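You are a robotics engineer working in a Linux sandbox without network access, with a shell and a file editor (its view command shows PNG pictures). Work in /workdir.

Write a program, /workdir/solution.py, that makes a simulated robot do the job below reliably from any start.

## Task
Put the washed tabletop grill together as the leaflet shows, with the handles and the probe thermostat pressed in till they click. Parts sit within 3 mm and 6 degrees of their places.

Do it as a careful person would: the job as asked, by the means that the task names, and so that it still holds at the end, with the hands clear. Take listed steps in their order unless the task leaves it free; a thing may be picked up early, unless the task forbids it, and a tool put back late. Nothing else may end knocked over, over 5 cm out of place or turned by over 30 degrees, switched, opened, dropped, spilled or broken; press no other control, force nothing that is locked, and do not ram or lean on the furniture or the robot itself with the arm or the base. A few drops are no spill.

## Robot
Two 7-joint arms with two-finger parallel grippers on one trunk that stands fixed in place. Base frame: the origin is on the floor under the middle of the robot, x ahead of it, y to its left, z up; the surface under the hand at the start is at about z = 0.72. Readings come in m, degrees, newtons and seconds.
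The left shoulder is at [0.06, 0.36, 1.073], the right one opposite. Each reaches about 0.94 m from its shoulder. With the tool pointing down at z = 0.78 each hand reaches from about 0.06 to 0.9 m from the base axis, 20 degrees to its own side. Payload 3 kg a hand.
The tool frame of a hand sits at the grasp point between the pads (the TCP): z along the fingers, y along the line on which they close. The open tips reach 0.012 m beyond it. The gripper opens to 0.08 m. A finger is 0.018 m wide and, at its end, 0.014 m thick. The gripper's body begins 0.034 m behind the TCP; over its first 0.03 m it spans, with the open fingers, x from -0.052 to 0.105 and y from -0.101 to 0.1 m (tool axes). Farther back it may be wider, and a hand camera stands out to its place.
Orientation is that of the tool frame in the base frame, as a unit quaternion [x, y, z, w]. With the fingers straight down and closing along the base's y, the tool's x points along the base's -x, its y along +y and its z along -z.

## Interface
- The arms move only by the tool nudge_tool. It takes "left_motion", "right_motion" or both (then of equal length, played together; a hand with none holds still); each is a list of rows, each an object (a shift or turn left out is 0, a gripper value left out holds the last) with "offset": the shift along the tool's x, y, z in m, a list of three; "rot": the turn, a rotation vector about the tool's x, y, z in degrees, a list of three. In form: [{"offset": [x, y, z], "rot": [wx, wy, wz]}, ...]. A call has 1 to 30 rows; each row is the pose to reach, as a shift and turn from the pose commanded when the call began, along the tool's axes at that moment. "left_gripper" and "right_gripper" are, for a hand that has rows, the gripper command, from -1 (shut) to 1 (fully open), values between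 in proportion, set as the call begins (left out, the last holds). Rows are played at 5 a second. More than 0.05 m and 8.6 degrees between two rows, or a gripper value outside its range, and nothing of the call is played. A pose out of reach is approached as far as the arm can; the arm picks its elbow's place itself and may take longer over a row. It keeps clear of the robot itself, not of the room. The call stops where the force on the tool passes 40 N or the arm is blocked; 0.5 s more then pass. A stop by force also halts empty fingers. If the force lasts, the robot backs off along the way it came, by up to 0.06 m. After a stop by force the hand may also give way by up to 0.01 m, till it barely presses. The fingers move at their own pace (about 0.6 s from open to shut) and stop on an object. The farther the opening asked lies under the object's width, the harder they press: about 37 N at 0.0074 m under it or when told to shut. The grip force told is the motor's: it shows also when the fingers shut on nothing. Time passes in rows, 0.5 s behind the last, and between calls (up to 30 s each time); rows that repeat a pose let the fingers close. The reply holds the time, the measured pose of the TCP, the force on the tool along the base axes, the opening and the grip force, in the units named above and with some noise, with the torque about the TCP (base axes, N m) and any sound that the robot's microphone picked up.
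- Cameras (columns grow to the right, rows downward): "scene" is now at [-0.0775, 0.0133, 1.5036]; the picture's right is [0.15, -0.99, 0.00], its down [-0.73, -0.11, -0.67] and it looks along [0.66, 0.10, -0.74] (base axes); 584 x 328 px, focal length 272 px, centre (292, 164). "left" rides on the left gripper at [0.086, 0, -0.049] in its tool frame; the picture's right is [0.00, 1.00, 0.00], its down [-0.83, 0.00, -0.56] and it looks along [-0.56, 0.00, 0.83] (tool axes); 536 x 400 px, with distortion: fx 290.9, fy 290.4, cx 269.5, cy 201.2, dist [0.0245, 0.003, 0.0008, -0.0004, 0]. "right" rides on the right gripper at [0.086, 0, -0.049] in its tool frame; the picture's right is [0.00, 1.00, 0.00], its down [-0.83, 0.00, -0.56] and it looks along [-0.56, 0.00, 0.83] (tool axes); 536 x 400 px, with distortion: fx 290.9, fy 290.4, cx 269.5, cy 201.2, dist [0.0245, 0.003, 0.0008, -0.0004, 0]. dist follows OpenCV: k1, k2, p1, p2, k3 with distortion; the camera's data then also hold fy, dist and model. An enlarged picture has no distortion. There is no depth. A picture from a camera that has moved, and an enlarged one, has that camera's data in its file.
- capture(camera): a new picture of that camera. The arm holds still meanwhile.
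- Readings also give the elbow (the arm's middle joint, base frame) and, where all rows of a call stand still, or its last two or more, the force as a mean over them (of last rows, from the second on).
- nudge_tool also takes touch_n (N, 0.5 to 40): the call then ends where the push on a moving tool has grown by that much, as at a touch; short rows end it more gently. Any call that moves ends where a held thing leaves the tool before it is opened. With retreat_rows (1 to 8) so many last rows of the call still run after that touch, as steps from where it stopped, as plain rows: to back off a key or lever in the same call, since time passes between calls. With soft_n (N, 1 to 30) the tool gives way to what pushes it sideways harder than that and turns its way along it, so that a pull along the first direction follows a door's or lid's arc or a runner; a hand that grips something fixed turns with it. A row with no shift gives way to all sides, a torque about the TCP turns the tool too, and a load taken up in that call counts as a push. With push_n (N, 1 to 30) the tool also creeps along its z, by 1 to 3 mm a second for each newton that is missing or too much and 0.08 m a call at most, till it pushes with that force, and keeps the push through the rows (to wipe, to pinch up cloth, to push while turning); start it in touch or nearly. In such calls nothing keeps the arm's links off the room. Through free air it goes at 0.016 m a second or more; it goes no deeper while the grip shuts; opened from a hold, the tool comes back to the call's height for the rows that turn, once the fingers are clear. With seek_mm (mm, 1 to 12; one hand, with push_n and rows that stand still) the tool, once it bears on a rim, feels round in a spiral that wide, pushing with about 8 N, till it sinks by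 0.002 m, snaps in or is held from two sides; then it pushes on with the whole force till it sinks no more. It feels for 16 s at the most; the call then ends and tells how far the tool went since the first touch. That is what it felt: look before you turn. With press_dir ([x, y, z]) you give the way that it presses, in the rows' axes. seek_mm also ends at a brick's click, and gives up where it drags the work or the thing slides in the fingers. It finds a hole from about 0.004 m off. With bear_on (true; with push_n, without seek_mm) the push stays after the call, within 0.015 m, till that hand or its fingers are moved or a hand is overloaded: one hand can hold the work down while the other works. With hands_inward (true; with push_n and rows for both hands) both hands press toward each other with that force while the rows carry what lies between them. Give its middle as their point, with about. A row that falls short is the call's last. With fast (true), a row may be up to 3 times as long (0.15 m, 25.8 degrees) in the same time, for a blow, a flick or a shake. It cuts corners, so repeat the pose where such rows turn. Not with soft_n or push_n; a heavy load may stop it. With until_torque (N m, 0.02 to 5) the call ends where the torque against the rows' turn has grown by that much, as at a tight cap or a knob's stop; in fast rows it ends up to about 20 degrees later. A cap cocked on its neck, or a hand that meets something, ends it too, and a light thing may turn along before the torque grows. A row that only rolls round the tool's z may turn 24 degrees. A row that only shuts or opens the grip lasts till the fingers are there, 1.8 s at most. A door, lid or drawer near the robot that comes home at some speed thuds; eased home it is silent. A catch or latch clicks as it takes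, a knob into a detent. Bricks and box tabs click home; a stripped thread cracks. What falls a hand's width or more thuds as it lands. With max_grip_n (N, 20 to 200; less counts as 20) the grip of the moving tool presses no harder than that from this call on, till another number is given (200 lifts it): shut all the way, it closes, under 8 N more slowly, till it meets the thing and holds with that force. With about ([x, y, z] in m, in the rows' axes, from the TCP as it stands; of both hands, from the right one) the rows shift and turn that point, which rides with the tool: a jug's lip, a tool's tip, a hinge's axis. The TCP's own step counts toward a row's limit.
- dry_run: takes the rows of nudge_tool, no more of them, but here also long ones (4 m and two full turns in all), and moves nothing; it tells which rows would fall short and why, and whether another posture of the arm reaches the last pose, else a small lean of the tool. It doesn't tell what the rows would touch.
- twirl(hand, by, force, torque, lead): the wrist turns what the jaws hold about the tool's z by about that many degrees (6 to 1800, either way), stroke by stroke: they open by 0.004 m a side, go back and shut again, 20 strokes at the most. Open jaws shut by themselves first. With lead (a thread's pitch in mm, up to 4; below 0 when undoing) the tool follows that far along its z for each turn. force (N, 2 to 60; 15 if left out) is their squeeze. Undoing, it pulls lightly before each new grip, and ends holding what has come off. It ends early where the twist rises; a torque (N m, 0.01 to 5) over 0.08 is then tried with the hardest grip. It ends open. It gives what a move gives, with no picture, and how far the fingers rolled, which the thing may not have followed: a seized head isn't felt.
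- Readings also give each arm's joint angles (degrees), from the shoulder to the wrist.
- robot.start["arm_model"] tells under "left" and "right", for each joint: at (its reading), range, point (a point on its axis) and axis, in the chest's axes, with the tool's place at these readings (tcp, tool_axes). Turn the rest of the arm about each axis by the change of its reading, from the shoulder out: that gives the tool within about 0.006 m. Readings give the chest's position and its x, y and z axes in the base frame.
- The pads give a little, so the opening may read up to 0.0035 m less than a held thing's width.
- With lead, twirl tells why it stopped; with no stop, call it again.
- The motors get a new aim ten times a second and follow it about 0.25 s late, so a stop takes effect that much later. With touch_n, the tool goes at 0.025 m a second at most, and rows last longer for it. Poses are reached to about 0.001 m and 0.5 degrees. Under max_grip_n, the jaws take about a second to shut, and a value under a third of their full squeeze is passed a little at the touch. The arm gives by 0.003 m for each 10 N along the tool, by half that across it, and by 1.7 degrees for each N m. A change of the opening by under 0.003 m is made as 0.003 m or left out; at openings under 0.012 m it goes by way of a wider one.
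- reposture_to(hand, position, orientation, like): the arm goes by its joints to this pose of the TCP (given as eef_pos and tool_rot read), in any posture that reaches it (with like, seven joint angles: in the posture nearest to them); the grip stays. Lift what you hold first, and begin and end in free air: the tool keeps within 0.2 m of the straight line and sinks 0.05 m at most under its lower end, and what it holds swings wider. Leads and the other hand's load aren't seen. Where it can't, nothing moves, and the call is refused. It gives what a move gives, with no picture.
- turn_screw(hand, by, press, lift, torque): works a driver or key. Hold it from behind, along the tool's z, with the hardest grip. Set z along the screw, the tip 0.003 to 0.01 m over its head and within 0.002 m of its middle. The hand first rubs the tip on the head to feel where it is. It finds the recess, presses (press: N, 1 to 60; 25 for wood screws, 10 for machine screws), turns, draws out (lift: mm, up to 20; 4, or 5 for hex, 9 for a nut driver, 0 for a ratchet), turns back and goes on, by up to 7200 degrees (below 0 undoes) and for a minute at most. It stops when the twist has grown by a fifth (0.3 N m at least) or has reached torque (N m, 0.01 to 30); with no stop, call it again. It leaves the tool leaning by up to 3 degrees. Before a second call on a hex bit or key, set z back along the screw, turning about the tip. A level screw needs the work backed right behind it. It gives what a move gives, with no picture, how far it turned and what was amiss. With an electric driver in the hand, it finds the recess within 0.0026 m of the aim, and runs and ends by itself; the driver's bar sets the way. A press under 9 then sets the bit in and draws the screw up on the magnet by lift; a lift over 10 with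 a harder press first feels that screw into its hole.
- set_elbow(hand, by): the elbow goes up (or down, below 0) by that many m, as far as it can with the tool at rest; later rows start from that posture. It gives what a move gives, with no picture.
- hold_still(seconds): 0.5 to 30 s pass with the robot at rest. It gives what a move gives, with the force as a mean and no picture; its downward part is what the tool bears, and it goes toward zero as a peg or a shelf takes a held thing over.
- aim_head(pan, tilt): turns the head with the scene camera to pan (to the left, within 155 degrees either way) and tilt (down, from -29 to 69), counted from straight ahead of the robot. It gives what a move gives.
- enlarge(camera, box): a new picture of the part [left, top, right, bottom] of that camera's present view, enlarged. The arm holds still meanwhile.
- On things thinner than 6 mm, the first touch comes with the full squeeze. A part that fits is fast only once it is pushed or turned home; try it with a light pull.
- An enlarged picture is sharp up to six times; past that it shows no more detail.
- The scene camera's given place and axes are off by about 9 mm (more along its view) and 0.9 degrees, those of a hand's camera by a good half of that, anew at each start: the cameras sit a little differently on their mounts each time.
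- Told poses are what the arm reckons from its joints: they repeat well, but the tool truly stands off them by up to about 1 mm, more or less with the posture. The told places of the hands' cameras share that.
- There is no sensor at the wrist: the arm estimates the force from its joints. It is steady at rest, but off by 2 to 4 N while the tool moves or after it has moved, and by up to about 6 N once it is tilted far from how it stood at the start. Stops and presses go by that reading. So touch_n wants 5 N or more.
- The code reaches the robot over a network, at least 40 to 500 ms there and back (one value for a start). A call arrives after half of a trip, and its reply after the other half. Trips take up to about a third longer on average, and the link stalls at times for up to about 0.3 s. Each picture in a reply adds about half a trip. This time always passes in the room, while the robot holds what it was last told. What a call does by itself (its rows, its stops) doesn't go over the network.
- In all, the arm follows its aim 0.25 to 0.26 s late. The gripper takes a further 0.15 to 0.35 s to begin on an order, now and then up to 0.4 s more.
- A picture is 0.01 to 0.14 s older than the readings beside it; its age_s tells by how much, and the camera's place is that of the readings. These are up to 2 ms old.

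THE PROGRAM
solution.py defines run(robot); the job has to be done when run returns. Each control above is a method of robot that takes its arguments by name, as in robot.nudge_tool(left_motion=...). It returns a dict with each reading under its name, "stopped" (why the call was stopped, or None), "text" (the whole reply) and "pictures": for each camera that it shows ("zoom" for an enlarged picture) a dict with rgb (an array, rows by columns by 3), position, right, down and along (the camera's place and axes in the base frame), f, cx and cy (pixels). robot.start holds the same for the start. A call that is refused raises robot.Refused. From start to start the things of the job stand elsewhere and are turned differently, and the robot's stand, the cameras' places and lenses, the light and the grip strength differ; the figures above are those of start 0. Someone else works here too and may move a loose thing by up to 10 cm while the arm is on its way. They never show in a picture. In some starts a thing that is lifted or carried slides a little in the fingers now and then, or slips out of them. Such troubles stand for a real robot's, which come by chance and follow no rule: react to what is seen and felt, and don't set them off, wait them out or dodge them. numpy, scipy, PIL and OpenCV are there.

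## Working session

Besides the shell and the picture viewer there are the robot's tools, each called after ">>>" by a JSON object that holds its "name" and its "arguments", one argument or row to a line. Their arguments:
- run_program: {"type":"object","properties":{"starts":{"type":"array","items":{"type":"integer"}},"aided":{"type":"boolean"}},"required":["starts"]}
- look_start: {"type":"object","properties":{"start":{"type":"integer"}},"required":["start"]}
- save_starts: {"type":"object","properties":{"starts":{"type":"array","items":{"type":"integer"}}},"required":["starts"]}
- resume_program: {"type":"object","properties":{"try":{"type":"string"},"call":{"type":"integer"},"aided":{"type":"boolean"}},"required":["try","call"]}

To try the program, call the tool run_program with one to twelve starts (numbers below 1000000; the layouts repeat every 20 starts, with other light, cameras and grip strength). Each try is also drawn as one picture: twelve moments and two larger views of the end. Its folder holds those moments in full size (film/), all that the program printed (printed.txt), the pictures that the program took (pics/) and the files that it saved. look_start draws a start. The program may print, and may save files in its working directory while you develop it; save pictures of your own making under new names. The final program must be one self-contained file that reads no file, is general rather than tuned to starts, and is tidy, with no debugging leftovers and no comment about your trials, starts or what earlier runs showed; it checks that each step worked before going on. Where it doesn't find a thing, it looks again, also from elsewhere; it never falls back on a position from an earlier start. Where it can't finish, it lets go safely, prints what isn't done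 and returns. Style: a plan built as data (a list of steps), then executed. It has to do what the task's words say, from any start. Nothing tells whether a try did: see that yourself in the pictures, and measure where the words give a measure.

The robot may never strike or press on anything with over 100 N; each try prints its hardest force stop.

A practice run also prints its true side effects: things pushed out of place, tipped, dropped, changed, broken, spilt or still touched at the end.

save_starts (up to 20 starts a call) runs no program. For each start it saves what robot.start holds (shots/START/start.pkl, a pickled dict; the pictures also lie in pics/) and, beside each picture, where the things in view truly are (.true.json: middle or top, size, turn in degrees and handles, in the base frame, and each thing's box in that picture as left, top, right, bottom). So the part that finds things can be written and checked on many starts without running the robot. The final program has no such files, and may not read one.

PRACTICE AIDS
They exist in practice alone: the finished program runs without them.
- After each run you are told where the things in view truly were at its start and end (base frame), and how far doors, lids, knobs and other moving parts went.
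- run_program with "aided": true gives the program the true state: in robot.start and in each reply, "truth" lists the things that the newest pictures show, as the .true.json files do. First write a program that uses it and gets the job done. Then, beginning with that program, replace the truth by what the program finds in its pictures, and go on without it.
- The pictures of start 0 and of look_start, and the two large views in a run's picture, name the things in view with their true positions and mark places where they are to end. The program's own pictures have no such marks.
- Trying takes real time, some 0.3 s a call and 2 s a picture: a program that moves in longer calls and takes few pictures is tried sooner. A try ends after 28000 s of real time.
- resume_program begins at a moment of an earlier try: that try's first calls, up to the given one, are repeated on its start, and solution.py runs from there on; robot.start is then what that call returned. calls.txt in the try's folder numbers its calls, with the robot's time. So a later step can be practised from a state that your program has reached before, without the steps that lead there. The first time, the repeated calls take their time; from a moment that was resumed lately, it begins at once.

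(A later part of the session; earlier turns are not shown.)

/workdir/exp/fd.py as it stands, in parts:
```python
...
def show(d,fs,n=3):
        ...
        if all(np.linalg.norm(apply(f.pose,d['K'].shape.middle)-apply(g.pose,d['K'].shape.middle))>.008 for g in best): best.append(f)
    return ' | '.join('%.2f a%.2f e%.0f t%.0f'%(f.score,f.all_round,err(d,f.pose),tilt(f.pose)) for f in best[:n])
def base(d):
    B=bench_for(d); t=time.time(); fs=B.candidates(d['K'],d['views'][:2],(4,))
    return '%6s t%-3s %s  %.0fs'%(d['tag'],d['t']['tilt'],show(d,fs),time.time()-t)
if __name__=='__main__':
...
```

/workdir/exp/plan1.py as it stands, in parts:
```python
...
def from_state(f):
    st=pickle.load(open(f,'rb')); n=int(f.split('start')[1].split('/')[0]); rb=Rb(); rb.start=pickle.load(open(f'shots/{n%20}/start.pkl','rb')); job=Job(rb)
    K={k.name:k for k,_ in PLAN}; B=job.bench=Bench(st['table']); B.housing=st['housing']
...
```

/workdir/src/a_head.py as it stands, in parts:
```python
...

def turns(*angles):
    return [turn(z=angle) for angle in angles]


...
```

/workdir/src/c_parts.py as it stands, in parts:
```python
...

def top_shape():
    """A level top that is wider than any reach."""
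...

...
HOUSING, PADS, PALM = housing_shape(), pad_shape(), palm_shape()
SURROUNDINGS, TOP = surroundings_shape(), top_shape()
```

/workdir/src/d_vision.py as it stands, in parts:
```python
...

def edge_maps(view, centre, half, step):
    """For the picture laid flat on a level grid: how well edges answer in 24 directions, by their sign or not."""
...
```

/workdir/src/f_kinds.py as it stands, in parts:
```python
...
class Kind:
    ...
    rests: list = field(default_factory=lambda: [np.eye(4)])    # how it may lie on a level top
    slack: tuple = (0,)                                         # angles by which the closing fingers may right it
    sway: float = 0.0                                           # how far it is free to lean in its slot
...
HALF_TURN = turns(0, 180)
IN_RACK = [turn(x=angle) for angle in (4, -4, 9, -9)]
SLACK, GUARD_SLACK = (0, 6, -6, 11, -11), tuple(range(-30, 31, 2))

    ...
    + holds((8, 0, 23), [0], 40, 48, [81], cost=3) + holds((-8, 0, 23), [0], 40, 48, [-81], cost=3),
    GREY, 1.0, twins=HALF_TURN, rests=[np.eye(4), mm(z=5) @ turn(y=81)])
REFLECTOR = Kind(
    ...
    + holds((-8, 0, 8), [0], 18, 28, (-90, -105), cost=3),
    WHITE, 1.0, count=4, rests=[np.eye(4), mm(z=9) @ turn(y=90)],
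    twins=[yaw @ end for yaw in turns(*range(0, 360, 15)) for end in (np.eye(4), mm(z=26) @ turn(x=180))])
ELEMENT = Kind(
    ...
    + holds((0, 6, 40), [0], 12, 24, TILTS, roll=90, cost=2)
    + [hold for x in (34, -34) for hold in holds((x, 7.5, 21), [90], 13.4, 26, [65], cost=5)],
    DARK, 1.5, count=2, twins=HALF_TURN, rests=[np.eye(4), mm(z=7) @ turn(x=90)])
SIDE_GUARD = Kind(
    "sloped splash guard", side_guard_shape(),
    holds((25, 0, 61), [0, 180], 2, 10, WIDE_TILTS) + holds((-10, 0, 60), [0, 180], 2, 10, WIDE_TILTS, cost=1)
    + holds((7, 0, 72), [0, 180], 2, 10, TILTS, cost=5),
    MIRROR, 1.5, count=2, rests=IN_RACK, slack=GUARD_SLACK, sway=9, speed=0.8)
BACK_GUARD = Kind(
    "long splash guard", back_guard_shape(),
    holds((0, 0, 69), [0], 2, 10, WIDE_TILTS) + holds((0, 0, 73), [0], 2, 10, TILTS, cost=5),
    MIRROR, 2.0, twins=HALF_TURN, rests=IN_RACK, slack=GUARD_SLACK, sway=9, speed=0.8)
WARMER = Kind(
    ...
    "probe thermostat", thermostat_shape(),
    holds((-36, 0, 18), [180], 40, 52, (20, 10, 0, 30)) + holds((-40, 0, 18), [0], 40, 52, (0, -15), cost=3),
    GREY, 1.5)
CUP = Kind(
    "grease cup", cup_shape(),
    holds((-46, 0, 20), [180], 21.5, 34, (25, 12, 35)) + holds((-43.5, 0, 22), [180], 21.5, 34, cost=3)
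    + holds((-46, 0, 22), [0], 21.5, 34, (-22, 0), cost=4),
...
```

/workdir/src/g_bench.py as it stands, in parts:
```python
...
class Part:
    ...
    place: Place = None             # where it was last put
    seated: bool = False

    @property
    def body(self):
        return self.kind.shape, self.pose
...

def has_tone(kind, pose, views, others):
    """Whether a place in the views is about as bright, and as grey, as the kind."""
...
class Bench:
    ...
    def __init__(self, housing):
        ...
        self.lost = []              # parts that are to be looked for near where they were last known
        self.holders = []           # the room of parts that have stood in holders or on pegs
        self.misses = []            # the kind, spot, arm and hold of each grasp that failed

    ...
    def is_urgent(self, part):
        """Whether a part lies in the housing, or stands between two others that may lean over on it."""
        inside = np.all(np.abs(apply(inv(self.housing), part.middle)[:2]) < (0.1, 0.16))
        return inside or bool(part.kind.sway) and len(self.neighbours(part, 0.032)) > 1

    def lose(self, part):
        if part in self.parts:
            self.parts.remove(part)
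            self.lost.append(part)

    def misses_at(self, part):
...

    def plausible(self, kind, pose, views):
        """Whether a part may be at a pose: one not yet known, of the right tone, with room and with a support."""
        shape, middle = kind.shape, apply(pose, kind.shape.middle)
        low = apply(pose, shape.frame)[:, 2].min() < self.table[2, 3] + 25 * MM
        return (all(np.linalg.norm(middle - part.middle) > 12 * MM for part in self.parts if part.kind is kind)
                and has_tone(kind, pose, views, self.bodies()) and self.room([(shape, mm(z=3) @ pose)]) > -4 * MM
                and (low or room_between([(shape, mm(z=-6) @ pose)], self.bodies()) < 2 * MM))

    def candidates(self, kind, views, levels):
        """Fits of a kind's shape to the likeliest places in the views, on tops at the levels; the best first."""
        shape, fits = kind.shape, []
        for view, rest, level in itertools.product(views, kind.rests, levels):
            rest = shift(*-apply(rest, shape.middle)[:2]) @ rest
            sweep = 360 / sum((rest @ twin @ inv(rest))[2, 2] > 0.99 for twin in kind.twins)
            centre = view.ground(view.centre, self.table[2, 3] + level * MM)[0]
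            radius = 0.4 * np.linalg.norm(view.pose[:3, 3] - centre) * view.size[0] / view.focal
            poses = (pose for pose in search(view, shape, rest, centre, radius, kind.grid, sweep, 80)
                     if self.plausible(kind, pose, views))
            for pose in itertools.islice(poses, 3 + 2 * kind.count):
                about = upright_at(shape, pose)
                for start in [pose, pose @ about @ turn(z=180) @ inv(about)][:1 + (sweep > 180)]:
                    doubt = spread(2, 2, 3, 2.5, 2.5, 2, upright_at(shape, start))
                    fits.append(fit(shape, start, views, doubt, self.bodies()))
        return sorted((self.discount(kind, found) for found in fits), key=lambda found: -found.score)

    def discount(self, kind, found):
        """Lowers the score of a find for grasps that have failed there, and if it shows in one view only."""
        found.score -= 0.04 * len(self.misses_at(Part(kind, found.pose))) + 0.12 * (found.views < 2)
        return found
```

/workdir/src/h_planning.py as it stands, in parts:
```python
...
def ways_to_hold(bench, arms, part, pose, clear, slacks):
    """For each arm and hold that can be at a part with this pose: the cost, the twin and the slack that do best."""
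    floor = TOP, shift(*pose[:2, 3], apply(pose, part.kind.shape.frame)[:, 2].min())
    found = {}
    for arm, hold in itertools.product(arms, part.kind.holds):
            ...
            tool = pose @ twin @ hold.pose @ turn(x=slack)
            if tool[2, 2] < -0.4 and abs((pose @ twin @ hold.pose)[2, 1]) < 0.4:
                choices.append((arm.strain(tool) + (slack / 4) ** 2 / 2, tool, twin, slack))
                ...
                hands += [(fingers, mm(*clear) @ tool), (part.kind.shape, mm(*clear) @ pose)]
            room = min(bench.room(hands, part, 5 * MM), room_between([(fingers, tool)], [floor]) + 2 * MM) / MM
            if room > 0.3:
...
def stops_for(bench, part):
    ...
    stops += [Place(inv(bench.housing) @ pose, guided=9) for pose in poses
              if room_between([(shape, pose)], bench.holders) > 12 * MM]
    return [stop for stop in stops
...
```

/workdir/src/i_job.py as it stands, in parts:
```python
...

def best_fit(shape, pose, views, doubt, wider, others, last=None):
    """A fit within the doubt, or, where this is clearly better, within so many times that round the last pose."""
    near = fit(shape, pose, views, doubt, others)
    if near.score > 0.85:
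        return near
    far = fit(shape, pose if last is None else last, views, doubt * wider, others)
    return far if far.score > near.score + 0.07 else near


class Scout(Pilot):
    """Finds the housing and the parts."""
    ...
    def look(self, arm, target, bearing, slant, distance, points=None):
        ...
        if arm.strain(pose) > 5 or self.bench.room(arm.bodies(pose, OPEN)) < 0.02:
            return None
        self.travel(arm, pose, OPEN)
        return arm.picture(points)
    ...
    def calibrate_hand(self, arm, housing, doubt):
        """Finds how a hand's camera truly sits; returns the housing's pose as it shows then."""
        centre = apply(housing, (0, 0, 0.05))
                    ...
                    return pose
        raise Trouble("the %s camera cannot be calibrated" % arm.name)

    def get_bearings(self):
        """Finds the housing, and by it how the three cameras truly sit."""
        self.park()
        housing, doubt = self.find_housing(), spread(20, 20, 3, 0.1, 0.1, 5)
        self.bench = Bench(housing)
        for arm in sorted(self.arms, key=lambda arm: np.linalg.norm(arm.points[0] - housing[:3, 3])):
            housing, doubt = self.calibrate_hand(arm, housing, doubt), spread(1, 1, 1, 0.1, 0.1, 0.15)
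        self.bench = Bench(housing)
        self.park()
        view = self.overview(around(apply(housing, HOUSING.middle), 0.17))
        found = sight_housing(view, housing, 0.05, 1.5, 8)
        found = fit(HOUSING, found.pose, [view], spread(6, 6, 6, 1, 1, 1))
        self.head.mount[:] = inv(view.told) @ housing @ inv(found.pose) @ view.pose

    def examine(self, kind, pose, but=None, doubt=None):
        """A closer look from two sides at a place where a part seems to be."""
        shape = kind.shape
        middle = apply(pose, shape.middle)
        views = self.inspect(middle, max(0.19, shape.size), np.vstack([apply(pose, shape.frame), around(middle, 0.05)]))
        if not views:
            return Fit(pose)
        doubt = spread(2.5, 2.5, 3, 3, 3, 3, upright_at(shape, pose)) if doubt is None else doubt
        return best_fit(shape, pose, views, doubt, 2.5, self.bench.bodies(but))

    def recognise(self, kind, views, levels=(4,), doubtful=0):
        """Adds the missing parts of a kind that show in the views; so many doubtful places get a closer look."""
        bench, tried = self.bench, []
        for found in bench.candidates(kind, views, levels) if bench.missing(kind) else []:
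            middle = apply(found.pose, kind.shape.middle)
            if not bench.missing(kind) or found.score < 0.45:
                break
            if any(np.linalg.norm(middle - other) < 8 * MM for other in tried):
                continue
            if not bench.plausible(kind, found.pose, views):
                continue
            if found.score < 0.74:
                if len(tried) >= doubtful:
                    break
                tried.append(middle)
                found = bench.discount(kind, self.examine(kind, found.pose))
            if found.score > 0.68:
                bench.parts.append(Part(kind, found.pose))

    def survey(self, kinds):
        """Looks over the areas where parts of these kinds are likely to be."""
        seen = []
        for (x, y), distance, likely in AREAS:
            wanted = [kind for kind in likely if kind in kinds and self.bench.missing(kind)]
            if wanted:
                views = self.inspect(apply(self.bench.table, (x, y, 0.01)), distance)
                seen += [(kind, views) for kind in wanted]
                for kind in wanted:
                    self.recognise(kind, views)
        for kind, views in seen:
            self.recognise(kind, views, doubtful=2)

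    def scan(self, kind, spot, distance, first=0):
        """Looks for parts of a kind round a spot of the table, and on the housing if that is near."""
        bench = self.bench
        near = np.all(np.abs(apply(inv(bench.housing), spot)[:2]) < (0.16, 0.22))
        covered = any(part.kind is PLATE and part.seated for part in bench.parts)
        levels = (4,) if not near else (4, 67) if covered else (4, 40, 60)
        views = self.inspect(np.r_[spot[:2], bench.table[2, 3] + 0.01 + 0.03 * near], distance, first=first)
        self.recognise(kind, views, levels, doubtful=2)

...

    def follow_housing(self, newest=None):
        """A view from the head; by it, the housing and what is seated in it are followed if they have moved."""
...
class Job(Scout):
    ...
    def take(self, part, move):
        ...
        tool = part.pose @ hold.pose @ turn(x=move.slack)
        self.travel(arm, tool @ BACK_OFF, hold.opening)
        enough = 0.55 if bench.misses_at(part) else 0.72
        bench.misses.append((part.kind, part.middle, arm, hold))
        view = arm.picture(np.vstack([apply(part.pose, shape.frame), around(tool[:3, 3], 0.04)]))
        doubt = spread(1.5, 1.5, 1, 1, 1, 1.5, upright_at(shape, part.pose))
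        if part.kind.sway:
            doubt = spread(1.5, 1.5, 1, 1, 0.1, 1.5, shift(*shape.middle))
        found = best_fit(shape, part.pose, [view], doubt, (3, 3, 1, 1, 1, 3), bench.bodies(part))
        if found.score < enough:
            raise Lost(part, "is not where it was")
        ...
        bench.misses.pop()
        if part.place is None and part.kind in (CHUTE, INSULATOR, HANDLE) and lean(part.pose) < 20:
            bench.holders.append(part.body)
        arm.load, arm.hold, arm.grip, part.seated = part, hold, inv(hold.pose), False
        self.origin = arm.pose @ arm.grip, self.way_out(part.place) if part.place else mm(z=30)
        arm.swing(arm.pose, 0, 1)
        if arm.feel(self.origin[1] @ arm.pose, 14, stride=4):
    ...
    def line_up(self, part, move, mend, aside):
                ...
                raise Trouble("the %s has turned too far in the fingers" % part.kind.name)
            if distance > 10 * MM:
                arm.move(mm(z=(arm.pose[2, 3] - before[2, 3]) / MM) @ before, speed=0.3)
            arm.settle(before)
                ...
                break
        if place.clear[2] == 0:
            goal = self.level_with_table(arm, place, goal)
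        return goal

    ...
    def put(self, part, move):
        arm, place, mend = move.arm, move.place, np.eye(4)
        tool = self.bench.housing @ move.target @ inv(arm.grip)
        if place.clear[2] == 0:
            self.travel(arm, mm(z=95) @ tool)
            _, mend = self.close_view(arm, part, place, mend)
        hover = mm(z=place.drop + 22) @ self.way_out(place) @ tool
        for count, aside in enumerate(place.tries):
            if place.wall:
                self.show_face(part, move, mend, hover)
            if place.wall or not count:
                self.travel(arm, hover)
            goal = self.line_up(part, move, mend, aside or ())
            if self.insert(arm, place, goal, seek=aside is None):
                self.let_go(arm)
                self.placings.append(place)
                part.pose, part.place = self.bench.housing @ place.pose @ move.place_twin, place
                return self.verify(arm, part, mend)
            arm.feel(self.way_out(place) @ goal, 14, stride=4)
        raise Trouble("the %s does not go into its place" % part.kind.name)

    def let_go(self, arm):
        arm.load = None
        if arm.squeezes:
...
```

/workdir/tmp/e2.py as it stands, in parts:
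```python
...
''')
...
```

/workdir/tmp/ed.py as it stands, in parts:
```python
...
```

```bash
cd /workdir && cat > exp/fd2.py <<'E'
from exp.fd import *
def resting(shape,t):
    p=apply(t,shape.frame); return shift(*-apply(t,shape.middle)[:2],-p[:,2].min())@t
FALLS={HANDLE:[turn(x=a) for a in(0,25,50,75,100,125,150,180)],SIDE_GUARD:[turn(x=a*s) for a in(15,26,42,60,90) for s in(1,-1)],BACK_GUARD:[turn(x=a) for a in(15,26,42,60,90)],
  INSULATOR:[turn(y=a) for a in(0,25,50,72,90)],THERMOSTAT:[turn(x=20),turn(x=-20),turn(y=20),turn(y=-20)]}
def fallen(B,kind,views,last,levels=(4,20)):
    shape=kind.shape; starts=[]; mid=apply(last,shape.middle)
    for view,t,level in itertools.product(views[2:],FALLS[kind],levels):
        rest=resting(shape,t); centre=np.r_[mid[:2],B.table[2,3]+level*MM]; sweep=360; radius=.1
        if kind.sway: rest=turn(z=heading(last))@rest; sweep=24; radius=.045
        for r in [rest]+[turn(z=180)@rest]*(kind is BACK_GUARD):
            poses=(p for p in search(view,shape,r,centre,radius,kind.grid,sweep,20) if B.plausible(kind,p,views))
            starts+=[(p,view) for p in itertools.islice(poses,3)]
    fs=[]
    for p,view in starts:
        m=apply(p,shape.middle); ray=unit(m-view.pose[:3,3]); a=unit(np.cross(ray,X)); F=shift(*m); F[:3,:3]=np.c_[a,np.cross(ray,a),ray]
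        fs.append(fit(shape,p,views,spread(1.5,1.5,6,4,4,2,inv(p)@F),B.bodies()))
    fs.sort(key=lambda f:-f.score)
    fs=[fit(shape,f.pose,views,spread(1,1,1,3,3,2,upright_at(shape,f.pose)),B.bodies()) for f in fs[:12]]
    return sorted(fs,key=lambda f:-f.score),len(starts)
if __name__=='__main__':
    ims=[]
    for d in drops(sys.argv[1]):
        if d['t'] and eval(sys.argv[2]):
            B=bench_for(d); t=time.time(); fs,n=fallen(B,d['K'],d['views'],d['last'])
            print('%6s t%-3s %s  %d %.0fs'%(d['tag'],d['t']['tilt'],show(d,fs),n,time.time()-t),flush=True)
E
export OMP_NUM_THREADS=1; (./py exp/fd2.py handle "d['t']['tilt']>0 or d['t']['centre'][2]>.755" > tmp/o1.txt;  ./py exp/fd2.py insul "0<d['t']['tilt']<90" >> tmp/o1.txt;./py exp/fd2.py thermo "d['t']['tilt']>90" >> tmp/o1.txt) & ./py exp/fd2.py guard "d['t']['tilt']>11"; wait; cat tmp/o1.txt
```

```text
  3:08 t27  0.83 a0.74 e0 t27 | 0.73 a0.65 e29 t16  120 16s
  3:10 t56  0.83 a0.74 e1 t55 | 0.69 a0.31 e24 t85 | 0.68 a0.32 e32 t94  120 13s
  7:08 t16  0.51 a0.24 e34 t91 | 0.49 a0.23 e43 t88 | 0.49 a0.24 e58 t57  120 17s
  9:08 t13  0.79 a0.63 e2 t13 | 0.50 a0.20 e85 t47 | 0.50 a0.25 e51 t92  120 16s
 10:08 t14  0.86 a0.74 e1 t14 | 0.84 a0.74 e35 t10 | 0.60 a0.46 e34 t11  120 17s
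 11:08 t24  0.81 a0.50 e9 t25 | 0.73 a0.41 e26 t32 | 0.71 a0.52 e13 t19  120 16s
 11:10 t114 0.74 a0.41 e70 t95 | 0.73 a0.46 e57 t96 | 0.72 a0.41 e19 t92  60 6s
 13:10 t21  0.88 a0.35 e1 t22 | 0.78 a0.52 e35 t91 | 0.73 a0.43 e33 t92  120 13s
 16:08 t19  0.77 a0.57 e2 t19 | 0.50 a0.34 e19 t13 | 0.48 a0.26 e24 t41  120 16s
 16:10 t21  0.83 a0.43 e2 t22 | 0.78 a0.53 e40 t95 | 0.78 a0.51 e36 t92  120 13s
 17:09 t18  0.73 a0.55 e1 t20 | 0.68 a0.57 e62 t12 | 0.59 a0.45 e17 t23  109 16s
  1:03 t138 0.65 a0.56 e3 t136 | 0.54 a0.25 e141 t44 | 0.47 a0.26 e82 t151  67 15s
  1:04 t61  0.65 a0.56 e1 t62 | 0.50 a0.23 e26 t1 | 0.49 a0.25 e25 t8  94 18s
  3:03 t103 0.88 a0.81 e2 t104 | 0.71 a0.53 e28 t20  89 17s
  5:04 t1   0.81 a0.58 e1 t0 | 0.75 a0.47 e85 t0 | 0.55 a0.22 e97 t19  93 18s
  7:04 t103 0.84 a0.61 e114 t1 | 0.80 a0.73 e1 t102 | 0.56 a0.41 e11 t112  83 17s
  9:03 t173 0.79 a0.65 e2 t173 | 0.71 a0.50 e33 t6 | 0.56 a0.29 e29 t53  58 15s
 11:04 t90  0.84 a0.76 e1 t87 | 0.59 a0.36 e9 t89 | 0.58 a0.43 e8 t122  77 16s
 13:03 t77  0.84 a0.79 e1 t77 | 0.54 a0.27 e10 t67  79 16s
 13:04 t0   0.89 a0.77 e2 t1 | 0.87 a0.80 e108 t73 | 0.72 a0.56 e106 t23  88 17s
  5:11 t24  0.94 a0.86 e67 t0 | 0.92 a0.83 e121 t0 | 0.86 a0.77 e2 t24  58 10s
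 10:02 t70  0.83 a0.72 e44 t91 | 0.83 a0.72 e2 t72  60 11s
 17:05 t115 0.95 a0.89 e1 t25 | 0.56 a0.39 e47 t23 | 0.54 a0.56 e34 t24  48 12s
```

```bash
cd /workdir && python3 - <<'E'
import re,glob,collections,numpy as np
A=[];Bq=[]
for f in glob.glob('runs/01[89]_*/log.txt'):
    last=None
    for l in open(f):
        m=re.match(r'\s+FIT f\d+_(follow_housing|close_view)_housing ([\d.]+)/(\d+)',l)
        if m:
            s,c=float(m.group(2)),int(m.group(3))
            if m.group(1)[0]=='f': A.append((s,c,f[5:16])); last=(s,c)
            elif last: Bq.append((*last,s,c,f[5:16])); last=None
for lo,hi in((0,25),(25,50),(50,100),(100,150),(150,300),(300,9999)):
    s=np.array([a[0] for a in A if lo<=a[1]<hi]); print(lo,hi,len(s),np.percentile(s,[0,1,5,50]).round(2) if len(s) else '')
print([a for a in A if a[0]<.55 and a[1]>25][:20])
print(len(Bq),[b for b in Bq if b[0]<.55 and b[2]<.6][:20])
E
```

```text
0 25 17 [0. 0. 0. 0.]
25 50 10 [0.12 0.12 0.13 0.36]
50 100 24 [0.35 0.35 0.38 0.94]
100 150 3 [0.34 0.34 0.34 0.35]
150 300 7 [0.66 0.67 0.69 0.8 ]
300 9999 1172 [0.12 0.65 0.79 0.87]
[(0.31, 46, '018_start74'), (0.37, 77, '018_start65'), (0.34, 124, '018_start65'), (0.35, 120, '018_start65'), (0.16, 42, '018_start65'), (0.54, 29, '018_start65'), (0.41, 49, '018_start64'), (0.12, 38, '018_start64'), (0.16, 31, '018_start64'), (0.43, 69, '018_start60'), (0.22, 1296, '019_start74'), (0.18, 1334, '019_start74'), (0.12, 1301, '019_start74'), (0.52, 1059, '019_start74'), (0.14, 26, '018_start62'), (0.35, 55, '018_start62')]
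1121 [(0.0, 0, 0.45, 54, '018_start63'), (0.1, 6, 0.21, 14, '018_start63'), (0.0, 0, 0.0, 0, '018_start73'), (0.0, 0, 0.0, 0, '018_start73'), (0.01, 8, 0.4, 60, '018_start79'), (0.16, 8, 0.29, 19, '018_start64'), (0.0, 0, 0.0, 0, '018_start60'), (0.17, 10, 0.0, 0, '018_start60'), (0.22, 1296, 0.21, 541, '019_start74'), (0.12, 1301, 0.27, 314, '019_start74'), (0.52, 1059, 0.25, 357, '019_start74'), (0.0, 2, 0.0, 0, '018_start62'), (0.14, 26, 0.0, 0, '018_start62')]
```

```bash
cd /workdir && cp -r src tmp/src_020 && python3 - <<'E'
exec(open('tmp/ed.py').read())
f='src/a_head.py'
sub(f,'''def turns(*angles):
    return [turn(z=angle) for angle in angles]
''','''def turns(*angles, axis=Z):
    return [turn(*axis * angle) for angle in angles]
''')
f='src/c_parts.py'
sub(f,'''def top_shape():''','''def stand_shape():
    """The block in which a handle stands at first."""
    s = Shape()
    s.block((-50, 50), (-12.5, 12.5), (0, 12))
    return s


def top_shape():''')
sub(f,"SURROUNDINGS, TOP = surroundings_shape(), top_shape()","SURROUNDINGS, STAND, TOP = surroundings_shape(), stand_shape(), top_shape()")
f='src/f_kinds.py'
sub(f,'''    slack: tuple = (0,) ''','''    falls: list = field(default_factory=lambda: ASKEW)          # how it may be tipped after a fall
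    slack: tuple = (0,) ''')
sub(f,'''IN_RACK = [turn(x=angle) for angle in (4, -4, 9, -9)]
''','''IN_RACK, LEANING = turns(4, -4, 9, -9, axis=X), turns(15, -15, 26, -26, 42, -42, axis=X)
ASKEW = turns(0, 16, -16, axis=X) + turns(14, -14, axis=Y)
''')
sub(f,"rests=[np.eye(4), mm(z=5) @ turn(y=81)])","rests=[np.eye(4), mm(z=5) @ turn(y=81)],\n    falls=turns(0, 25, 55, 81, 105, axis=Y) + turns(20, axis=X))")
sub(f,"rests=[np.eye(4), mm(z=9) @ turn(y=90)],\n","rests=[np.eye(4), mm(z=9) @ turn(y=90)], falls=turns(0, 25, 50, 72, 90, axis=Y),\n")
sub(f,'''    + [hold for x in (34, -34) for hold in holds((x, 7.5, 21), [90], 13.4, 26, [65], cost=5)],
    DARK, 1.5, count=2, twins=HALF_TURN, rests=[np.eye(4), mm(z=7) @ turn(x=90)])
''','''    + [hold for x in (34, -34) for y, z, tilt in ((7.5, 21, 65), (6.5, 22, 90), (8, 20, 115), (8.5, 18, 135))
       for hold in holds((x, y, z), [90], 13.4, 26, [tilt], cost=5) + holds((x, y, z), [-90], 13.4, 26, [-tilt], cost=5)],
    DARK, 1.5, count=2, twins=HALF_TURN, rests=[np.eye(4), mm(z=7) @ turn(x=90)],
    falls=turns(0, 25, 50, 75, 100, 125, 150, 180, axis=X))
''')
sub(f,'''    + holds((7, 0, 72), [0, 180], 2, 10, TILTS, cost=5),
    MIRROR, 1.5, count=2, rests=IN_RACK, slack''','''    + holds((7, 0, 72), [0, 180], 2, 10, TILTS, cost=5)
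    + [hold for point in ((38, 0, 65), (7, 0, 73)) for hold in holds(point, [0, 180], 2, 17, TILTS, cost=7)],
    MIRROR, 1.5, count=2, rests=IN_RACK, falls=LEANING, slack''')
sub(f,'''holds((0, 0, 73), [0], 2, 10, TILTS, cost=5),
    MIRROR, 2.0, twins=HALF_TURN, rests=IN_RACK, slack''','''holds((0, 0, 73), [0], 2, 17, TILTS, cost=5),
    MIRROR, 2.0, twins=HALF_TURN, rests=IN_RACK, falls=LEANING, slack''')
sub(f,'''(0, -15), cost=3),
    GREY, 1.5)''','''(0, -15), cost=3)
    + holds((-30, 0, 30), [90, -90], 60, 72, cost=6)
    + [hold for side in (1, -1) for yaw in (1, -1)
       for hold in holds((-30, 9 * side, 28), [90 * yaw], 60, 72, [25 * side * yaw], cost=6)],
    GREY, 1.5, slack=SLACK)''')
E
./py -c "
from dev import *
for k,r in((HANDLE,range(9,25,2)),(THERMOSTAT,range(6,12))):
  for i in r:
    h=k.holds[i]; print(k.name[:5],i,(h.pose[:3,3]*1000).round(1),h.pose[:3,2].round(2),'self room open %.1f'%(room_between([(finger_shape(h.opening),h.pose)],[(k.shape,np.eye(4))])*1000),'palm %.1f'%(room_between([(PALM,h.pose)],[(k.shape,np.eye(4))])*1000))
"
```

```text
carry 9 [34.   7.5 21. ] [-0.   -0.91 -0.42] self room open 2.3 palm 20.0
carry 11 [34.   6.5 22. ] [-0. -1. -0.] self room open 3.9 palm 20.0
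carry 13 [34.  8. 20.] [-0.   -0.91  0.42] self room open 1.7 palm 20.0
carry 15 [34.   8.5 18. ] [-0.   -0.71  0.71] self room open 1.9 palm 19.8
carry 17 [-34.    7.5  21. ] [-0.   -0.91 -0.42] self room open 2.3 palm 20.0
carry 19 [-34.    6.5  22. ] [-0. -1. -0.] self room open 3.9 palm 20.0
carry 21 [-34.   8.  20.] [-0.   -0.91  0.42] self room open 1.7 palm 20.0
carry 23 [-34.    8.5  18. ] [-0.   -0.71  0.71] self room open 1.9 palm 19.8
probe 6 [-30.   0.  30.] [ 0.  0. -1.] self room open 1.5 palm 20.0
probe 7 [-30.   0.  30.] [ 0. -0. -1.] self room open 1.5 palm 20.0
probe 8 [-30.   9.  28.] [-0.   -0.42 -0.91] self room open 2.1 palm 20.0
probe 9 [-30.   9.  28.] [ 0.   -0.42 -0.91] self room open 2.1 palm 20.0
probe 10 [-30.  -9.  28.] [ 0.    0.42 -0.91] self room open 2.1 palm 20.0
probe 11 [-30.  -9.  28.] [-0.    0.42 -0.91] self room open 2.1 palm 20.0
```

```bash
cd /workdir && python3 - <<'E'
exec(open('tmp/ed.py').read())
import re
bf='''def best_fit(shape, pose, views, doubt, wider, others, last=None):
    """A fit within the doubt, or, where this is clearly better, within so many times that round the last pose."""
    near = fit(shape, pose, views, doubt, others)
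    if near.score > 0.85:
        return near
    far = fit(shape, pose if last is None else last, views, doubt * wider, others)
    return far if far.score > near.score + 0.07 else near


'''
sub('src/i_job.py',bf,'')
sub('src/d_vision.py','def edge_maps(',bf+'def edge_maps(')
f='src/f_kinds.py'
sub(f,'''    + [hold for x in (34, -34) for y, z, tilt in ((7.5, 21, 65), (6.5, 22, 90), (8, 20, 115), (8.5, 18, 135))
       for hold in holds((x, y, z), [90], 13.4, 26, [tilt], cost=5) + holds((x, y, z), [-90], 13.4, 26, [-tilt], cost=5)],
''','''    + [hold for x in (34, -34) for y, z, tilt in ((7.5, 21, 65), (6.5, 22, 90), (8, 20, 115), (8.5, 18, 135))
       for yaw in (1, -1) for hold in holds((x, y, z), [90 * yaw], 13.4, 26, [tilt * yaw], cost=5)],
''')
f='src/g_bench.py'
sub(f,'''    seated: bool = False

''','''    seated: bool = False
    sought: int = 0                 # how often it has been looked for in vain

''')
sub(f,'''def has_tone(''','''def along_ray(shape, pose, view):
    """Axes at a shape's middle, in the shape's own frame, whose z is the line of sight."""
    frame = shift(*apply(pose, shape.middle))
    ray = unit(frame[:3, 3] - view.pose[:3, 3])
    across = unit(np.cross(ray, X))
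    frame[:3, :3] = np.c_[across, np.cross(ray, across), ray]
    return inv(pose) @ frame


def has_tone(''')
sub(f,'''        self.holders = []           # the room of parts that have stood in holders or on pegs
''','''        self.haunts = []            # the kind, pose and place wherever a part has been or was to go
        self.holders = []           # the room of parts that have stood in holders or on pegs
        self.stands = []            # the holders that are big enough to be in the fingers' way
''')
sub(f,'''        """Whether a part lies in the housing, or stands between two others that may lean over on it."""
        inside = np.all(np.abs(apply(inv(self.housing), part.middle)[:2]) < (0.1, 0.16))
        return inside or bool(part.kind.sway) and len(self.neighbours(part, 0.032)) > 1

    def lose(self, part):
        if part in self.parts:
            self.parts.remove(part)
            self.lost.append(part)
''','''        """Whether a part lies in the housing, or is a guard that leans on another or that others may lean on."""
        inside = np.all(np.abs(apply(inv(self.housing), part.middle)[:2]) < (0.1, 0.16))
        return inside or bool(part.kind.sway) and (lean(part.pose) > 12 or len(self.neighbours(part, 0.032)) > 1)

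    def lose(self, part):
        if part in self.parts:
            self.parts.remove(part)
            self.lost.append(part)
            self.haunts.append((part.kind, part.pose, part.place))

    def add(self, kind, pose):
        """Takes note of a part that has been found, in the stead of the nearest lost one."""
        part = Part(kind, pose, self.place_at(kind, pose))
        self.parts.append(part)
        lost = [other for other in self.lost if other.kind is kind]
        if lost:
            self.lost.remove(min(lost, key=lambda other: np.linalg.norm(other.middle - part.middle)))

    def place_at(self, kind, pose):
        """The place in which a part with this pose is, or into which it had begun to go, if there is one."""
        middle = apply(pose, kind.shape.middle)
        return next((place for other, haunt, place in self.haunts[::-1]
                     if other is kind and np.linalg.norm(apply(haunt, kind.shape.middle) - middle) < 15 * MM), None)
''')
s=open(f).read(); i=s.index('    def plausible(')
open(f,'w').write(s[:i]+'''    def plausible(self, kind, pose, views):
        """Whether a part not yet known may be at a pose: in a place, or with the right tone, room and a support."""
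        shape, middle = kind.shape, apply(pose, kind.shape.middle)
        if any(np.linalg.norm(middle - part.middle) < 12 * MM for part in self.parts if part.kind is kind):
            return False
        low = apply(pose, shape.frame)[:, 2].min() < self.table[2, 3] + 25 * MM
        return bool(self.place_at(kind, pose)) or (
            has_tone(kind, pose, views, self.bodies()) and self.room([(shape, mm(z=3) @ pose)]) > -4 * MM
            and (low or room_between([(shape, mm(z=-6) @ pose)], self.bodies()) < 2 * MM))

    def levels_at(self, spot):
        """The heights above the table, in millimetres, of the tops on which something may lie round a spot."""
        if np.any(np.abs(apply(inv(self.housing), spot)[:2]) > (0.16, 0.22)):
            return [4]
        return [4, 67] if any(part.kind is PLATE and part.seated for part in self.parts) else [4, 40, 60]

    def refit(self, part, views):
        """Measures a loose part anew: it may have been shifted or, if it is a guard, have leant over in its slot."""
        shape = part.kind.shape
        doubt, wider = spread(1.5, 1.5, 1, 1, 1, 1.5, upright_at(shape, part.pose)), (3, 3, 1, 1, 1, 3)
        if part.kind.sway:
            doubt, wider = spread(1.5, 0.8, 1, 3, 0.1, 1, mm(z=7)), (2, 1.5, 1, 2.5, 1, 2)
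        return best_fit(shape, part.pose, views, doubt, wider, self.bodies(part))

    def candidates(self, kind, views, levels):
        """Fits of a kind's shape to the likeliest places in the views, where it would rest on tops at the levels."""
        shape, fits = kind.shape, []
        for view, rest, level in itertools.product(views, kind.rests, levels):
            rest = shift(*-apply(rest, shape.middle)[:2]) @ rest
            sweep = 360 / sum((rest @ twin @ inv(rest))[2, 2] > 0.99 for twin in kind.twins)
            centre = view.ground(view.centre, self.table[2, 3] + level * MM)[0]
            radius = 0.4 * np.linalg.norm(view.pose[:3, 3] - centre) * view.size[0] / view.focal
            poses = (pose for pose in search(view, shape, rest, centre, radius, kind.grid, sweep, 80)
                     if self.plausible(kind, pose, views))
            for pose in itertools.islice(poses, 3 + 2 * kind.count):
                about = upright_at(shape, pose)
                for start in [pose, pose @ about @ turn(z=180) @ inv(about)][:1 + (sweep > 180)]:
                    doubt = spread(2, 2, 3, 2.5, 2.5, 2, upright_at(shape, start))
                    fits.append(self.discount(kind, fit(shape, start, views, doubt, self.bodies())))
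        return fits

    def fallen(self, part, views, levels):
        """Fits of a lost part near its last pose, where it may have come to lie askew or to lean on something."""
        kind, shape, fits = part.kind, part.kind.shape, []
        radius, sweep = (0.05, 30) if kind.sway else (0.1, 360)
        for view, fall, level in itertools.product(views[0 if kind.sway else -2:], kind.falls, levels):
            rest = shift(*-apply(fall, shape.middle)[:2], -apply(fall, shape.frame)[:, 2].min()) @ fall
            centre = np.r_[part.middle[:2], self.table[2, 3] + level * MM]
            poses = search(view, shape, turn(z=heading(part.pose)) @ rest, centre, radius, kind.grid, sweep, 20)
            for pose in itertools.islice((pose for pose in poses if self.plausible(kind, pose, views)), 3):
                doubt = spread(1.5, 1.5, 6, 4, 4, 2, along_ray(shape, pose, view))
                fits.append(fit(shape, pose, views, doubt, self.bodies()))
        return [self.polish(kind, found.pose, views) for found in sorted(fits, key=lambda found: -found.score)[:12]]

    def polish(self, kind, pose, views):
        doubt = spread(1, 1, 1, 3, 3, 2, upright_at(kind.shape, pose))
        return self.discount(kind, fit(kind.shape, pose, views, doubt, self.bodies()))

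    def discount(self, kind, found):
        """Lowers the score of a find where grasps have failed, or which rests on one view or on parallel edges only."""
        found.score -= 0.04 * len(self.misses_at(Part(kind, found.pose))) + 0.12 * (found.views < 2)
        found.score -= 0.5 * max(0.5 - found.all_round, 0)
        return found


''')
f='src/h_planning.py'
sub(f,"abs((pose @ twin @ hold.pose)[2, 1]) < 0.4:","abs(tool[2, 1]) < 0.45:")
sub(f,'''    floor = TOP, shift(*pose[:2, 3], apply(pose, part.kind.shape.frame)[:, 2].min())
''','''    below = [(TOP, shift(*pose[:2, 3], apply(pose, part.kind.shape.frame)[:, 2].min())), *bench.stands]
''')
sub(f,"room_between([(fingers, tool)], [floor])","room_between([(fingers, tool)], below)")
sub(f,"bench.holders) > 12 * MM]","bench.holders + bench.stands) > 12 * MM]")
f='src/i_job.py'
s=open(f).read(); i=s.index('    def recognise('); j=s.index('    def follow_housing(')
open(f,'w').write(s[:i]+'''    def recognise(self, kind, views, levels=(4,), doubtful=0):
        """Adds the missing parts of a kind that show in the views; so many doubtful places get a closer look."""
        bench, tried = self.bench, []
        fits = bench.candidates(kind, views, levels) if bench.missing(kind) else []
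        for found in sorted(fits, key=lambda found: -found.score):
            middle = apply(found.pose, kind.shape.middle)
            if not bench.missing(kind) or found.score < 0.45:
                break
            if any(np.linalg.norm(middle - other) < 8 * MM for other in tried):
                continue
            if not bench.plausible(kind, found.pose, views):
                continue
            if found.score < 0.74:
                if len(tried) >= doubtful:
                    break
                tried.append(middle)
                found = bench.discount(kind, self.examine(kind, found.pose))
            if found.score > 0.68:
                bench.add(kind, found.pose)

    def survey(self, kinds):
        """Looks over the areas where parts of these kinds are likely to be."""
        seen = []
        for (x, y), distance, likely in AREAS:
            wanted = [kind for kind in likely if kind in kinds and self.bench.missing(kind)]
            if wanted:
                views = self.inspect(apply(self.bench.table, (x, y, 0.01)), distance)
                seen += [(kind, views) for kind in wanted]
                for kind in wanted:
                    self.recognise(kind, views)
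        for kind, views in seen:
            self.recognise(kind, views, doubtful=2)

    def retrace(self, part):
        """Looks from four sides round the spot where a part was lost, and takes the best that fits for it."""
        bench, kind, levels = self.bench, part.kind, self.bench.levels_at(part.middle)
        spot = np.r_[part.middle[:2], bench.table[2, 3] + max(np.mean(levels), 20) * MM]
        views = self.inspect(spot, 0.3) + self.inspect(spot, max(0.22, 0.9 * kind.shape.size), first=3)
        for other in bench.neighbours(part, 0.09) if views else []:
            found = bench.refit(other, views)
            if found.score > 0.7 and found.views > 1:
                other.pose = found.pose
        fits = [bench.refit(Part(kind, pose), views) for other, pose, _ in bench.haunts if other is kind and views]
        fits = [found for found in fits if found.views > 1 and bench.plausible(kind, found.pose, views)]
        if not any(found.score > 0.8 for found in fits):
            fits += bench.fallen(part, views, levels + [20])
            resting = [] if kind.sway else bench.candidates(kind, views[:2], levels)
            fits += [bench.polish(kind, found.pose, views) for found in resting if found.score > 0.5]
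        fits = [found for found in fits if bench.plausible(kind, found.pose, views)]
        found = max(fits, key=lambda found: found.score, default=Fit(part.pose))
        if found.score > 0.68 - 0.04 * min(part.sought, 2):
            bench.add(kind, found.pose)
        part.sought += 1

    def find(self, kind):
        """Sees to it that a loose part of the kind is known: looks where one was lost, and then ever more widely."""
        bench = self.bench
        lost = [part for part in bench.lost if part.kind is kind]
        for part in lost:
            if bench.missing(kind):
                self.retrace(part)
        if not bench.loose(kind) and not (kind.sway and lost):
            self.survey([kind])
            last = lost[0].middle if lost else bench.housing[:3, 3]
            spots = [apply(bench.table, (x, y, 0.02)) for x in (-0.11, 0.11) for y in np.arange(-0.5, 0.55, 0.2)]
            for spot in sorted(spots, key=lambda spot: np.linalg.norm(spot - last))[:3 if kind in self.swept else None]:
                if not bench.loose(kind):
                    self.recognise(kind, self.inspect(spot, 0.27, first=1), bench.levels_at(spot), doubtful=2)
        if not bench.loose(kind):
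            raise Trouble("no %s is to be found" % kind.name)

'''.replace("[:3 if kind in self.swept else None]","")+s[j:])
sub(f,'''        self.park()
        housing, doubt = self.find_housing(), spread(20, 20, 3, 0.1, 0.1, 5)
        self.bench = Bench(housing)
        for arm in sorted(self.arms, key=lambda arm: np.linalg.norm(arm.points[0] - housing[:3, 3])):
            housing, doubt = self.calibrate_hand(arm, housing, doubt), spread(1, 1, 1, 0.1, 0.1, 0.15)
        self.bench = Bench(housing)
        self.park()
        view = self.overview(around(apply(housing, HOUSING.middle), 0.17))
        found = sight_housing(view, housing, 0.05, 1.5, 8)
        found = fit(HOUSING, found.pose, [view], spread(6, 6, 6, 1, 1, 1))
        self.head.mount[:] = inv(view.told) @ housing @ inv(found.pose) @ view.pose
''','''        self.park()
        sightings = [self.find_housing()]
        for _ in range(3):
            housing, doubt = sightings[-1], spread(20, 20, 3, 0.1, 0.1, 5)
            self.bench = Bench(housing)
            for arm in sorted(self.arms, key=lambda arm: np.linalg.norm(arm.points[0] - sightings[-1][:3, 3])):
                if housing is not None:
                    housing, doubt = self.calibrate_hand(arm, housing, doubt), spread(1, 1, 1, 0.1, 0.1, 0.15)
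            self.park()
            sightings.append(self.find_housing())
            if housing is not None and apart(*sightings[-2:])[0] < 12 * MM:
                break
        else:
            raise Trouble("the cameras cannot be calibrated")
        self.bench = Bench(housing)
        if apart(sightings[0], sightings[-1])[0] > 12 * MM:
            self.bench.table = sightings[0] @ inv(sightings[-1]) @ housing
        view = self.overview(around(apply(housing, HOUSING.middle), 0.17))
        found = sight_housing(view, housing, 0.05, 1.5, 8)
        found = fit(HOUSING, found.pose, [view], spread(6, 6, 6, 1, 1, 1))
        self.head.mount[:] = inv(view.told) @ housing @ inv(found.pose) @ view.pose
''')
sub(f,'''        raise Trouble("the %s camera cannot be calibrated" % arm.name)
''','''        return None
''')
sub(f,'''returns the housing's pose as it shows then."""''','''returns the housing's pose as it shows then, or None on failure."""''')
sub(f,'''        self.travel(arm, tool @ BACK_OFF, hold.opening)
        enough''','''        self.travel(arm, tool @ BACK_OFF, hold.opening)
        housing = bench.housing
        self.follow_housing()
        if apart(housing, bench.housing)[0] > 8 * MM:
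            raise Trouble("the housing has been moved")
        enough''')
sub(f,'''        doubt = spread(1.5, 1.5, 1, 1, 1, 1.5, upright_at(shape, part.pose))
        if part.kind.sway:
            doubt = spread(1.5, 1.5, 1, 1, 0.1, 1.5, shift(*shape.middle))
        found = best_fit(shape, part.pose, [view], doubt, (3, 3, 1, 1, 1, 3), bench.bodies(part))
''','''        found = bench.refit(part, [view])
''')
sub(f,'''        if part.place is None and part.kind in (CHUTE, INSULATOR, HANDLE) and lean(part.pose) < 20:
            bench.holders.append(part.body)
        arm.load, arm.hold, arm.grip, part.seated = part, hold, inv(hold.pose), False
        self.origin = arm.pose @ arm.grip, self.way_out(part.place) if part.place else mm(z=30)
''','''        bench.leave(part)
        arm.load, arm.hold, arm.grip, part.seated = part, hold, inv(hold.pose), False
        self.origin = arm.pose @ arm.grip, self.way_out(part.place) if part.place else mm(z=30)
''')
sub('src/g_bench.py','''    def lose(self, part):''','''    def leave(self, part):
        """Takes note of where a part is taken from."""
        self.haunts.append((part.kind, part.pose, part.place))
        if part.kind in (CHUTE, INSULATOR, HANDLE) and lean(part.pose) < 8 and part.pose[2, 3] < self.table[2, 3] + 0.012:
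            (self.stands.append((STAND, part.pose)) if part.kind is HANDLE else self.holders.append(part.body))

    def lose(self, part):''')
sub('src/g_bench.py','''        if part.kind in (CHUTE, INSULATOR, HANDLE) and lean(part.pose) < 8 and part.pose[2, 3] < self.table[2, 3] + 0.012:
            (self.stands.append((STAND, part.pose)) if part.kind is HANDLE else self.holders.append(part.body))
''','''        standing = lean(part.pose) < 8 and abs(part.pose[2, 3] - self.table[2, 3]) < 12 * MM
        if standing and part.kind is HANDLE:
            self.stands.append((STAND, part.pose))
        if standing and part.kind in (CHUTE, INSULATOR) and part.place is None:
            self.holders.append(part.body)
''')
sub(f,'''            if distance > 10 * MM:
                arm.move(''','''            if distance > 40 * MM:
                self.travel(arm, mm(z=22) @ before)
            elif distance > 10 * MM:
                arm.move(''')
sub(f,'''        arm, place, mend = move.arm, move.place, np.eye(4)
        tool =''','''        arm, place, mend = move.arm, move.place, np.eye(4)
        self.bench.haunts.append((part.kind, self.bench.housing @ place.pose, place))
        part.place = None
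        tool =''')
sub(f,'''        hover = mm(z=place.drop + 22) @ self.way_out(place) @ tool
        for count, aside in enumerate(place.tries):
''','''        for count, aside in enumerate(place.tries):
            hover = mm(z=place.drop + 22) @ self.way_out(place) @ self.bench.housing @ move.target @ inv(arm.grip)
''')
sub(f,'''        tool = self.bench.housing @ move.target @ inv(arm.grip)
        if place.clear[2] == 0:
            self.travel(arm, mm(z=95) @ tool)
''','''        if place.clear[2] == 0:
            self.travel(arm, mm(z=95) @ self.bench.housing @ move.target @ inv(arm.grip))
''')
sub(f,'''            goal = self.line_up(part, move, mend, aside or ())
''','''            goal = self.line_up(part, move, mend, aside or ())
            part.place = place
''')
sub(f,'''                part.pose, part.place = self.bench.housing @ place.pose @ move.place_twin, place
''','''                part.pose = self.bench.housing @ place.pose @ move.place_twin
''')
sub(f,'''            arm.feel(self.way_out(place) @ goal, 14, stride=4)
''','''            arm.feel(self.way_out(place) @ goal, 14, stride=4)
            part.place = None
''')
sub(f,"        if arm.squeezes:\n","        if arm.squeezes and arm.opening > 0.6:\n")
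sub(f,'''            first, found = found, self.examine(part.kind, part.pose, part, doubt)
            if found.score < 0.7:
                found = max(found, self.examine(part.kind, first.pose, part), key=lambda found: found.score)
''','''            first, found = found, self.examine(part.kind, part.pose, part, doubt)
            if found.score < first.score - 0.15:
                found = first
            if found.score < 0.7:
                found = max(found, self.examine(part.kind, first.pose, part), key=lambda found: found.score)
''')
sub(f,"if not isinstance(trouble, Lost) and told.count(told[-1]) > 2:","if told.count(told[-1]) > (6 if isinstance(trouble, Lost) else 2):")
E
grep -n "scan(" src/*.py exp/trace.py
cat > exp/fd3.py <<'E'
from exp.fd import *
import dev
class Rb: pass
def job_for(d):
    n=int(d['tag'].split(':')[0]); rb=Rb(); rb.start=pickle.load(open(f'shots/{n%20}/start.pkl','rb')); job=Job(rb); B=job.bench=bench_for(d); K=d['K']
    vs=[d['views'][:2],d['views'][2:]]; job.inspect=lambda *a,**k: vs.pop(0)
    part=Part(K,d['origin']); B.parts.append(part); B.leave(part); part.pose=d['last']; B.lose(part)
    return job,part
if __name__=='__main__':
    for d in drops(sys.argv[1]):
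        if d['t'] and eval(sys.argv[2]):
            job,part=job_for(d); B=job.bench; t=time.time(); n=len(B.parts); job.retrace(part); t=time.time()-t; s='none'
            if len(B.parts)>n:
                p=B.parts[-1]; s='e%.0f t%.0f'%(err(d,p.pose),tilt(p.pose)); seat=next(q for k,q in PLAN if k is d['K'])
                c,ms=plan_moves(B,job.arms,p,seat,[])
                if c>20: c,ms=plan_moves(B,job.arms,p,seat,stops_for(B,p))
                s+=' plan %.0f '%c+'+'.join('%s%d%s'%(m.arm.name[0],p.kind.holds.index(m.hold),'s%d'%m.slack if m.slack else '') for m in ms)
            print('%6s t%-3s %s  %.0fs'%(d['tag'],d['t']['tilt'],s,t),flush=True)
E
export OMP_NUM_THREADS=1; (timeout 550 ./py exp/fd3.py handle "d['t']['tilt']>0 or d['t']['centre'][2]>.755" > tmp/o1.txt 2>&1) & timeout 550 ./py exp/fd3.py guard "d['t']['tilt']>7"; wait; cat tmp/o1.txt
```

```text
  0:08 t10  e2 t10 plan inf   1s
  0:09 t10  e2 t10 plan 4 l0  0s
  0:10 t10  e2 t11 plan 4 l0  0s
  1:09 t8   e1 t7 plan 5 l0  1s
  3:08 t27  e0 t27 plan inf   42s
  3:10 t56  e1 t54 plan 32 l0s28  16s
  5:10 t10  e1 t11 plan 4 r0  0s
  7:08 t16  e1 t16 plan 7 l0s2  20s
  9:08 t13  e2 t13 plan 6 l0s2  21s
  9:10 t10  e1 t10 plan 4 l0  0s
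 10:08 t14  e1 t14 plan 5 l10  41s
 10:10 t10  e2 t10 plan 6 l2s-4  0s
 11:08 t24  e1 t23 plan 9 l0s8  21s
 11:10 t114 none  10s
 13:08 t10  e1 t10 plan inf   1s
 13:10 t21  e1 t21 plan 5 l0s4  14s
 15:10 t8   e1 t10 plan 4 l0  0s
 16:08 t19  e2 t19 plan 7 l0s2  38s
 16:10 t21  e2 t21 plan 4 l0  25s
 17:09 t18  e67 t1 plan 7 l0s-2  39s
 17:10 t10  e1 t10 plan 4 l0  0s
  1:03 t138 none  39s
  1:04 t61  none  22s
  3:03 t103 e2 t104 plan inf   21s
  5:04 t1   e1 t1 plan 4 r0  20s
  7:04 t103 e114 t1 plan 4 l0  21s
  9:03 t173 e2 t173 plan inf   18s
 11:04 t90  e155 t0 plan 8 r0+l0  21s
 13:03 t77  e1 t77 plan 19 r17+l0  34s
 13:04 t0   e2 t1 plan 4 l0  19s
```

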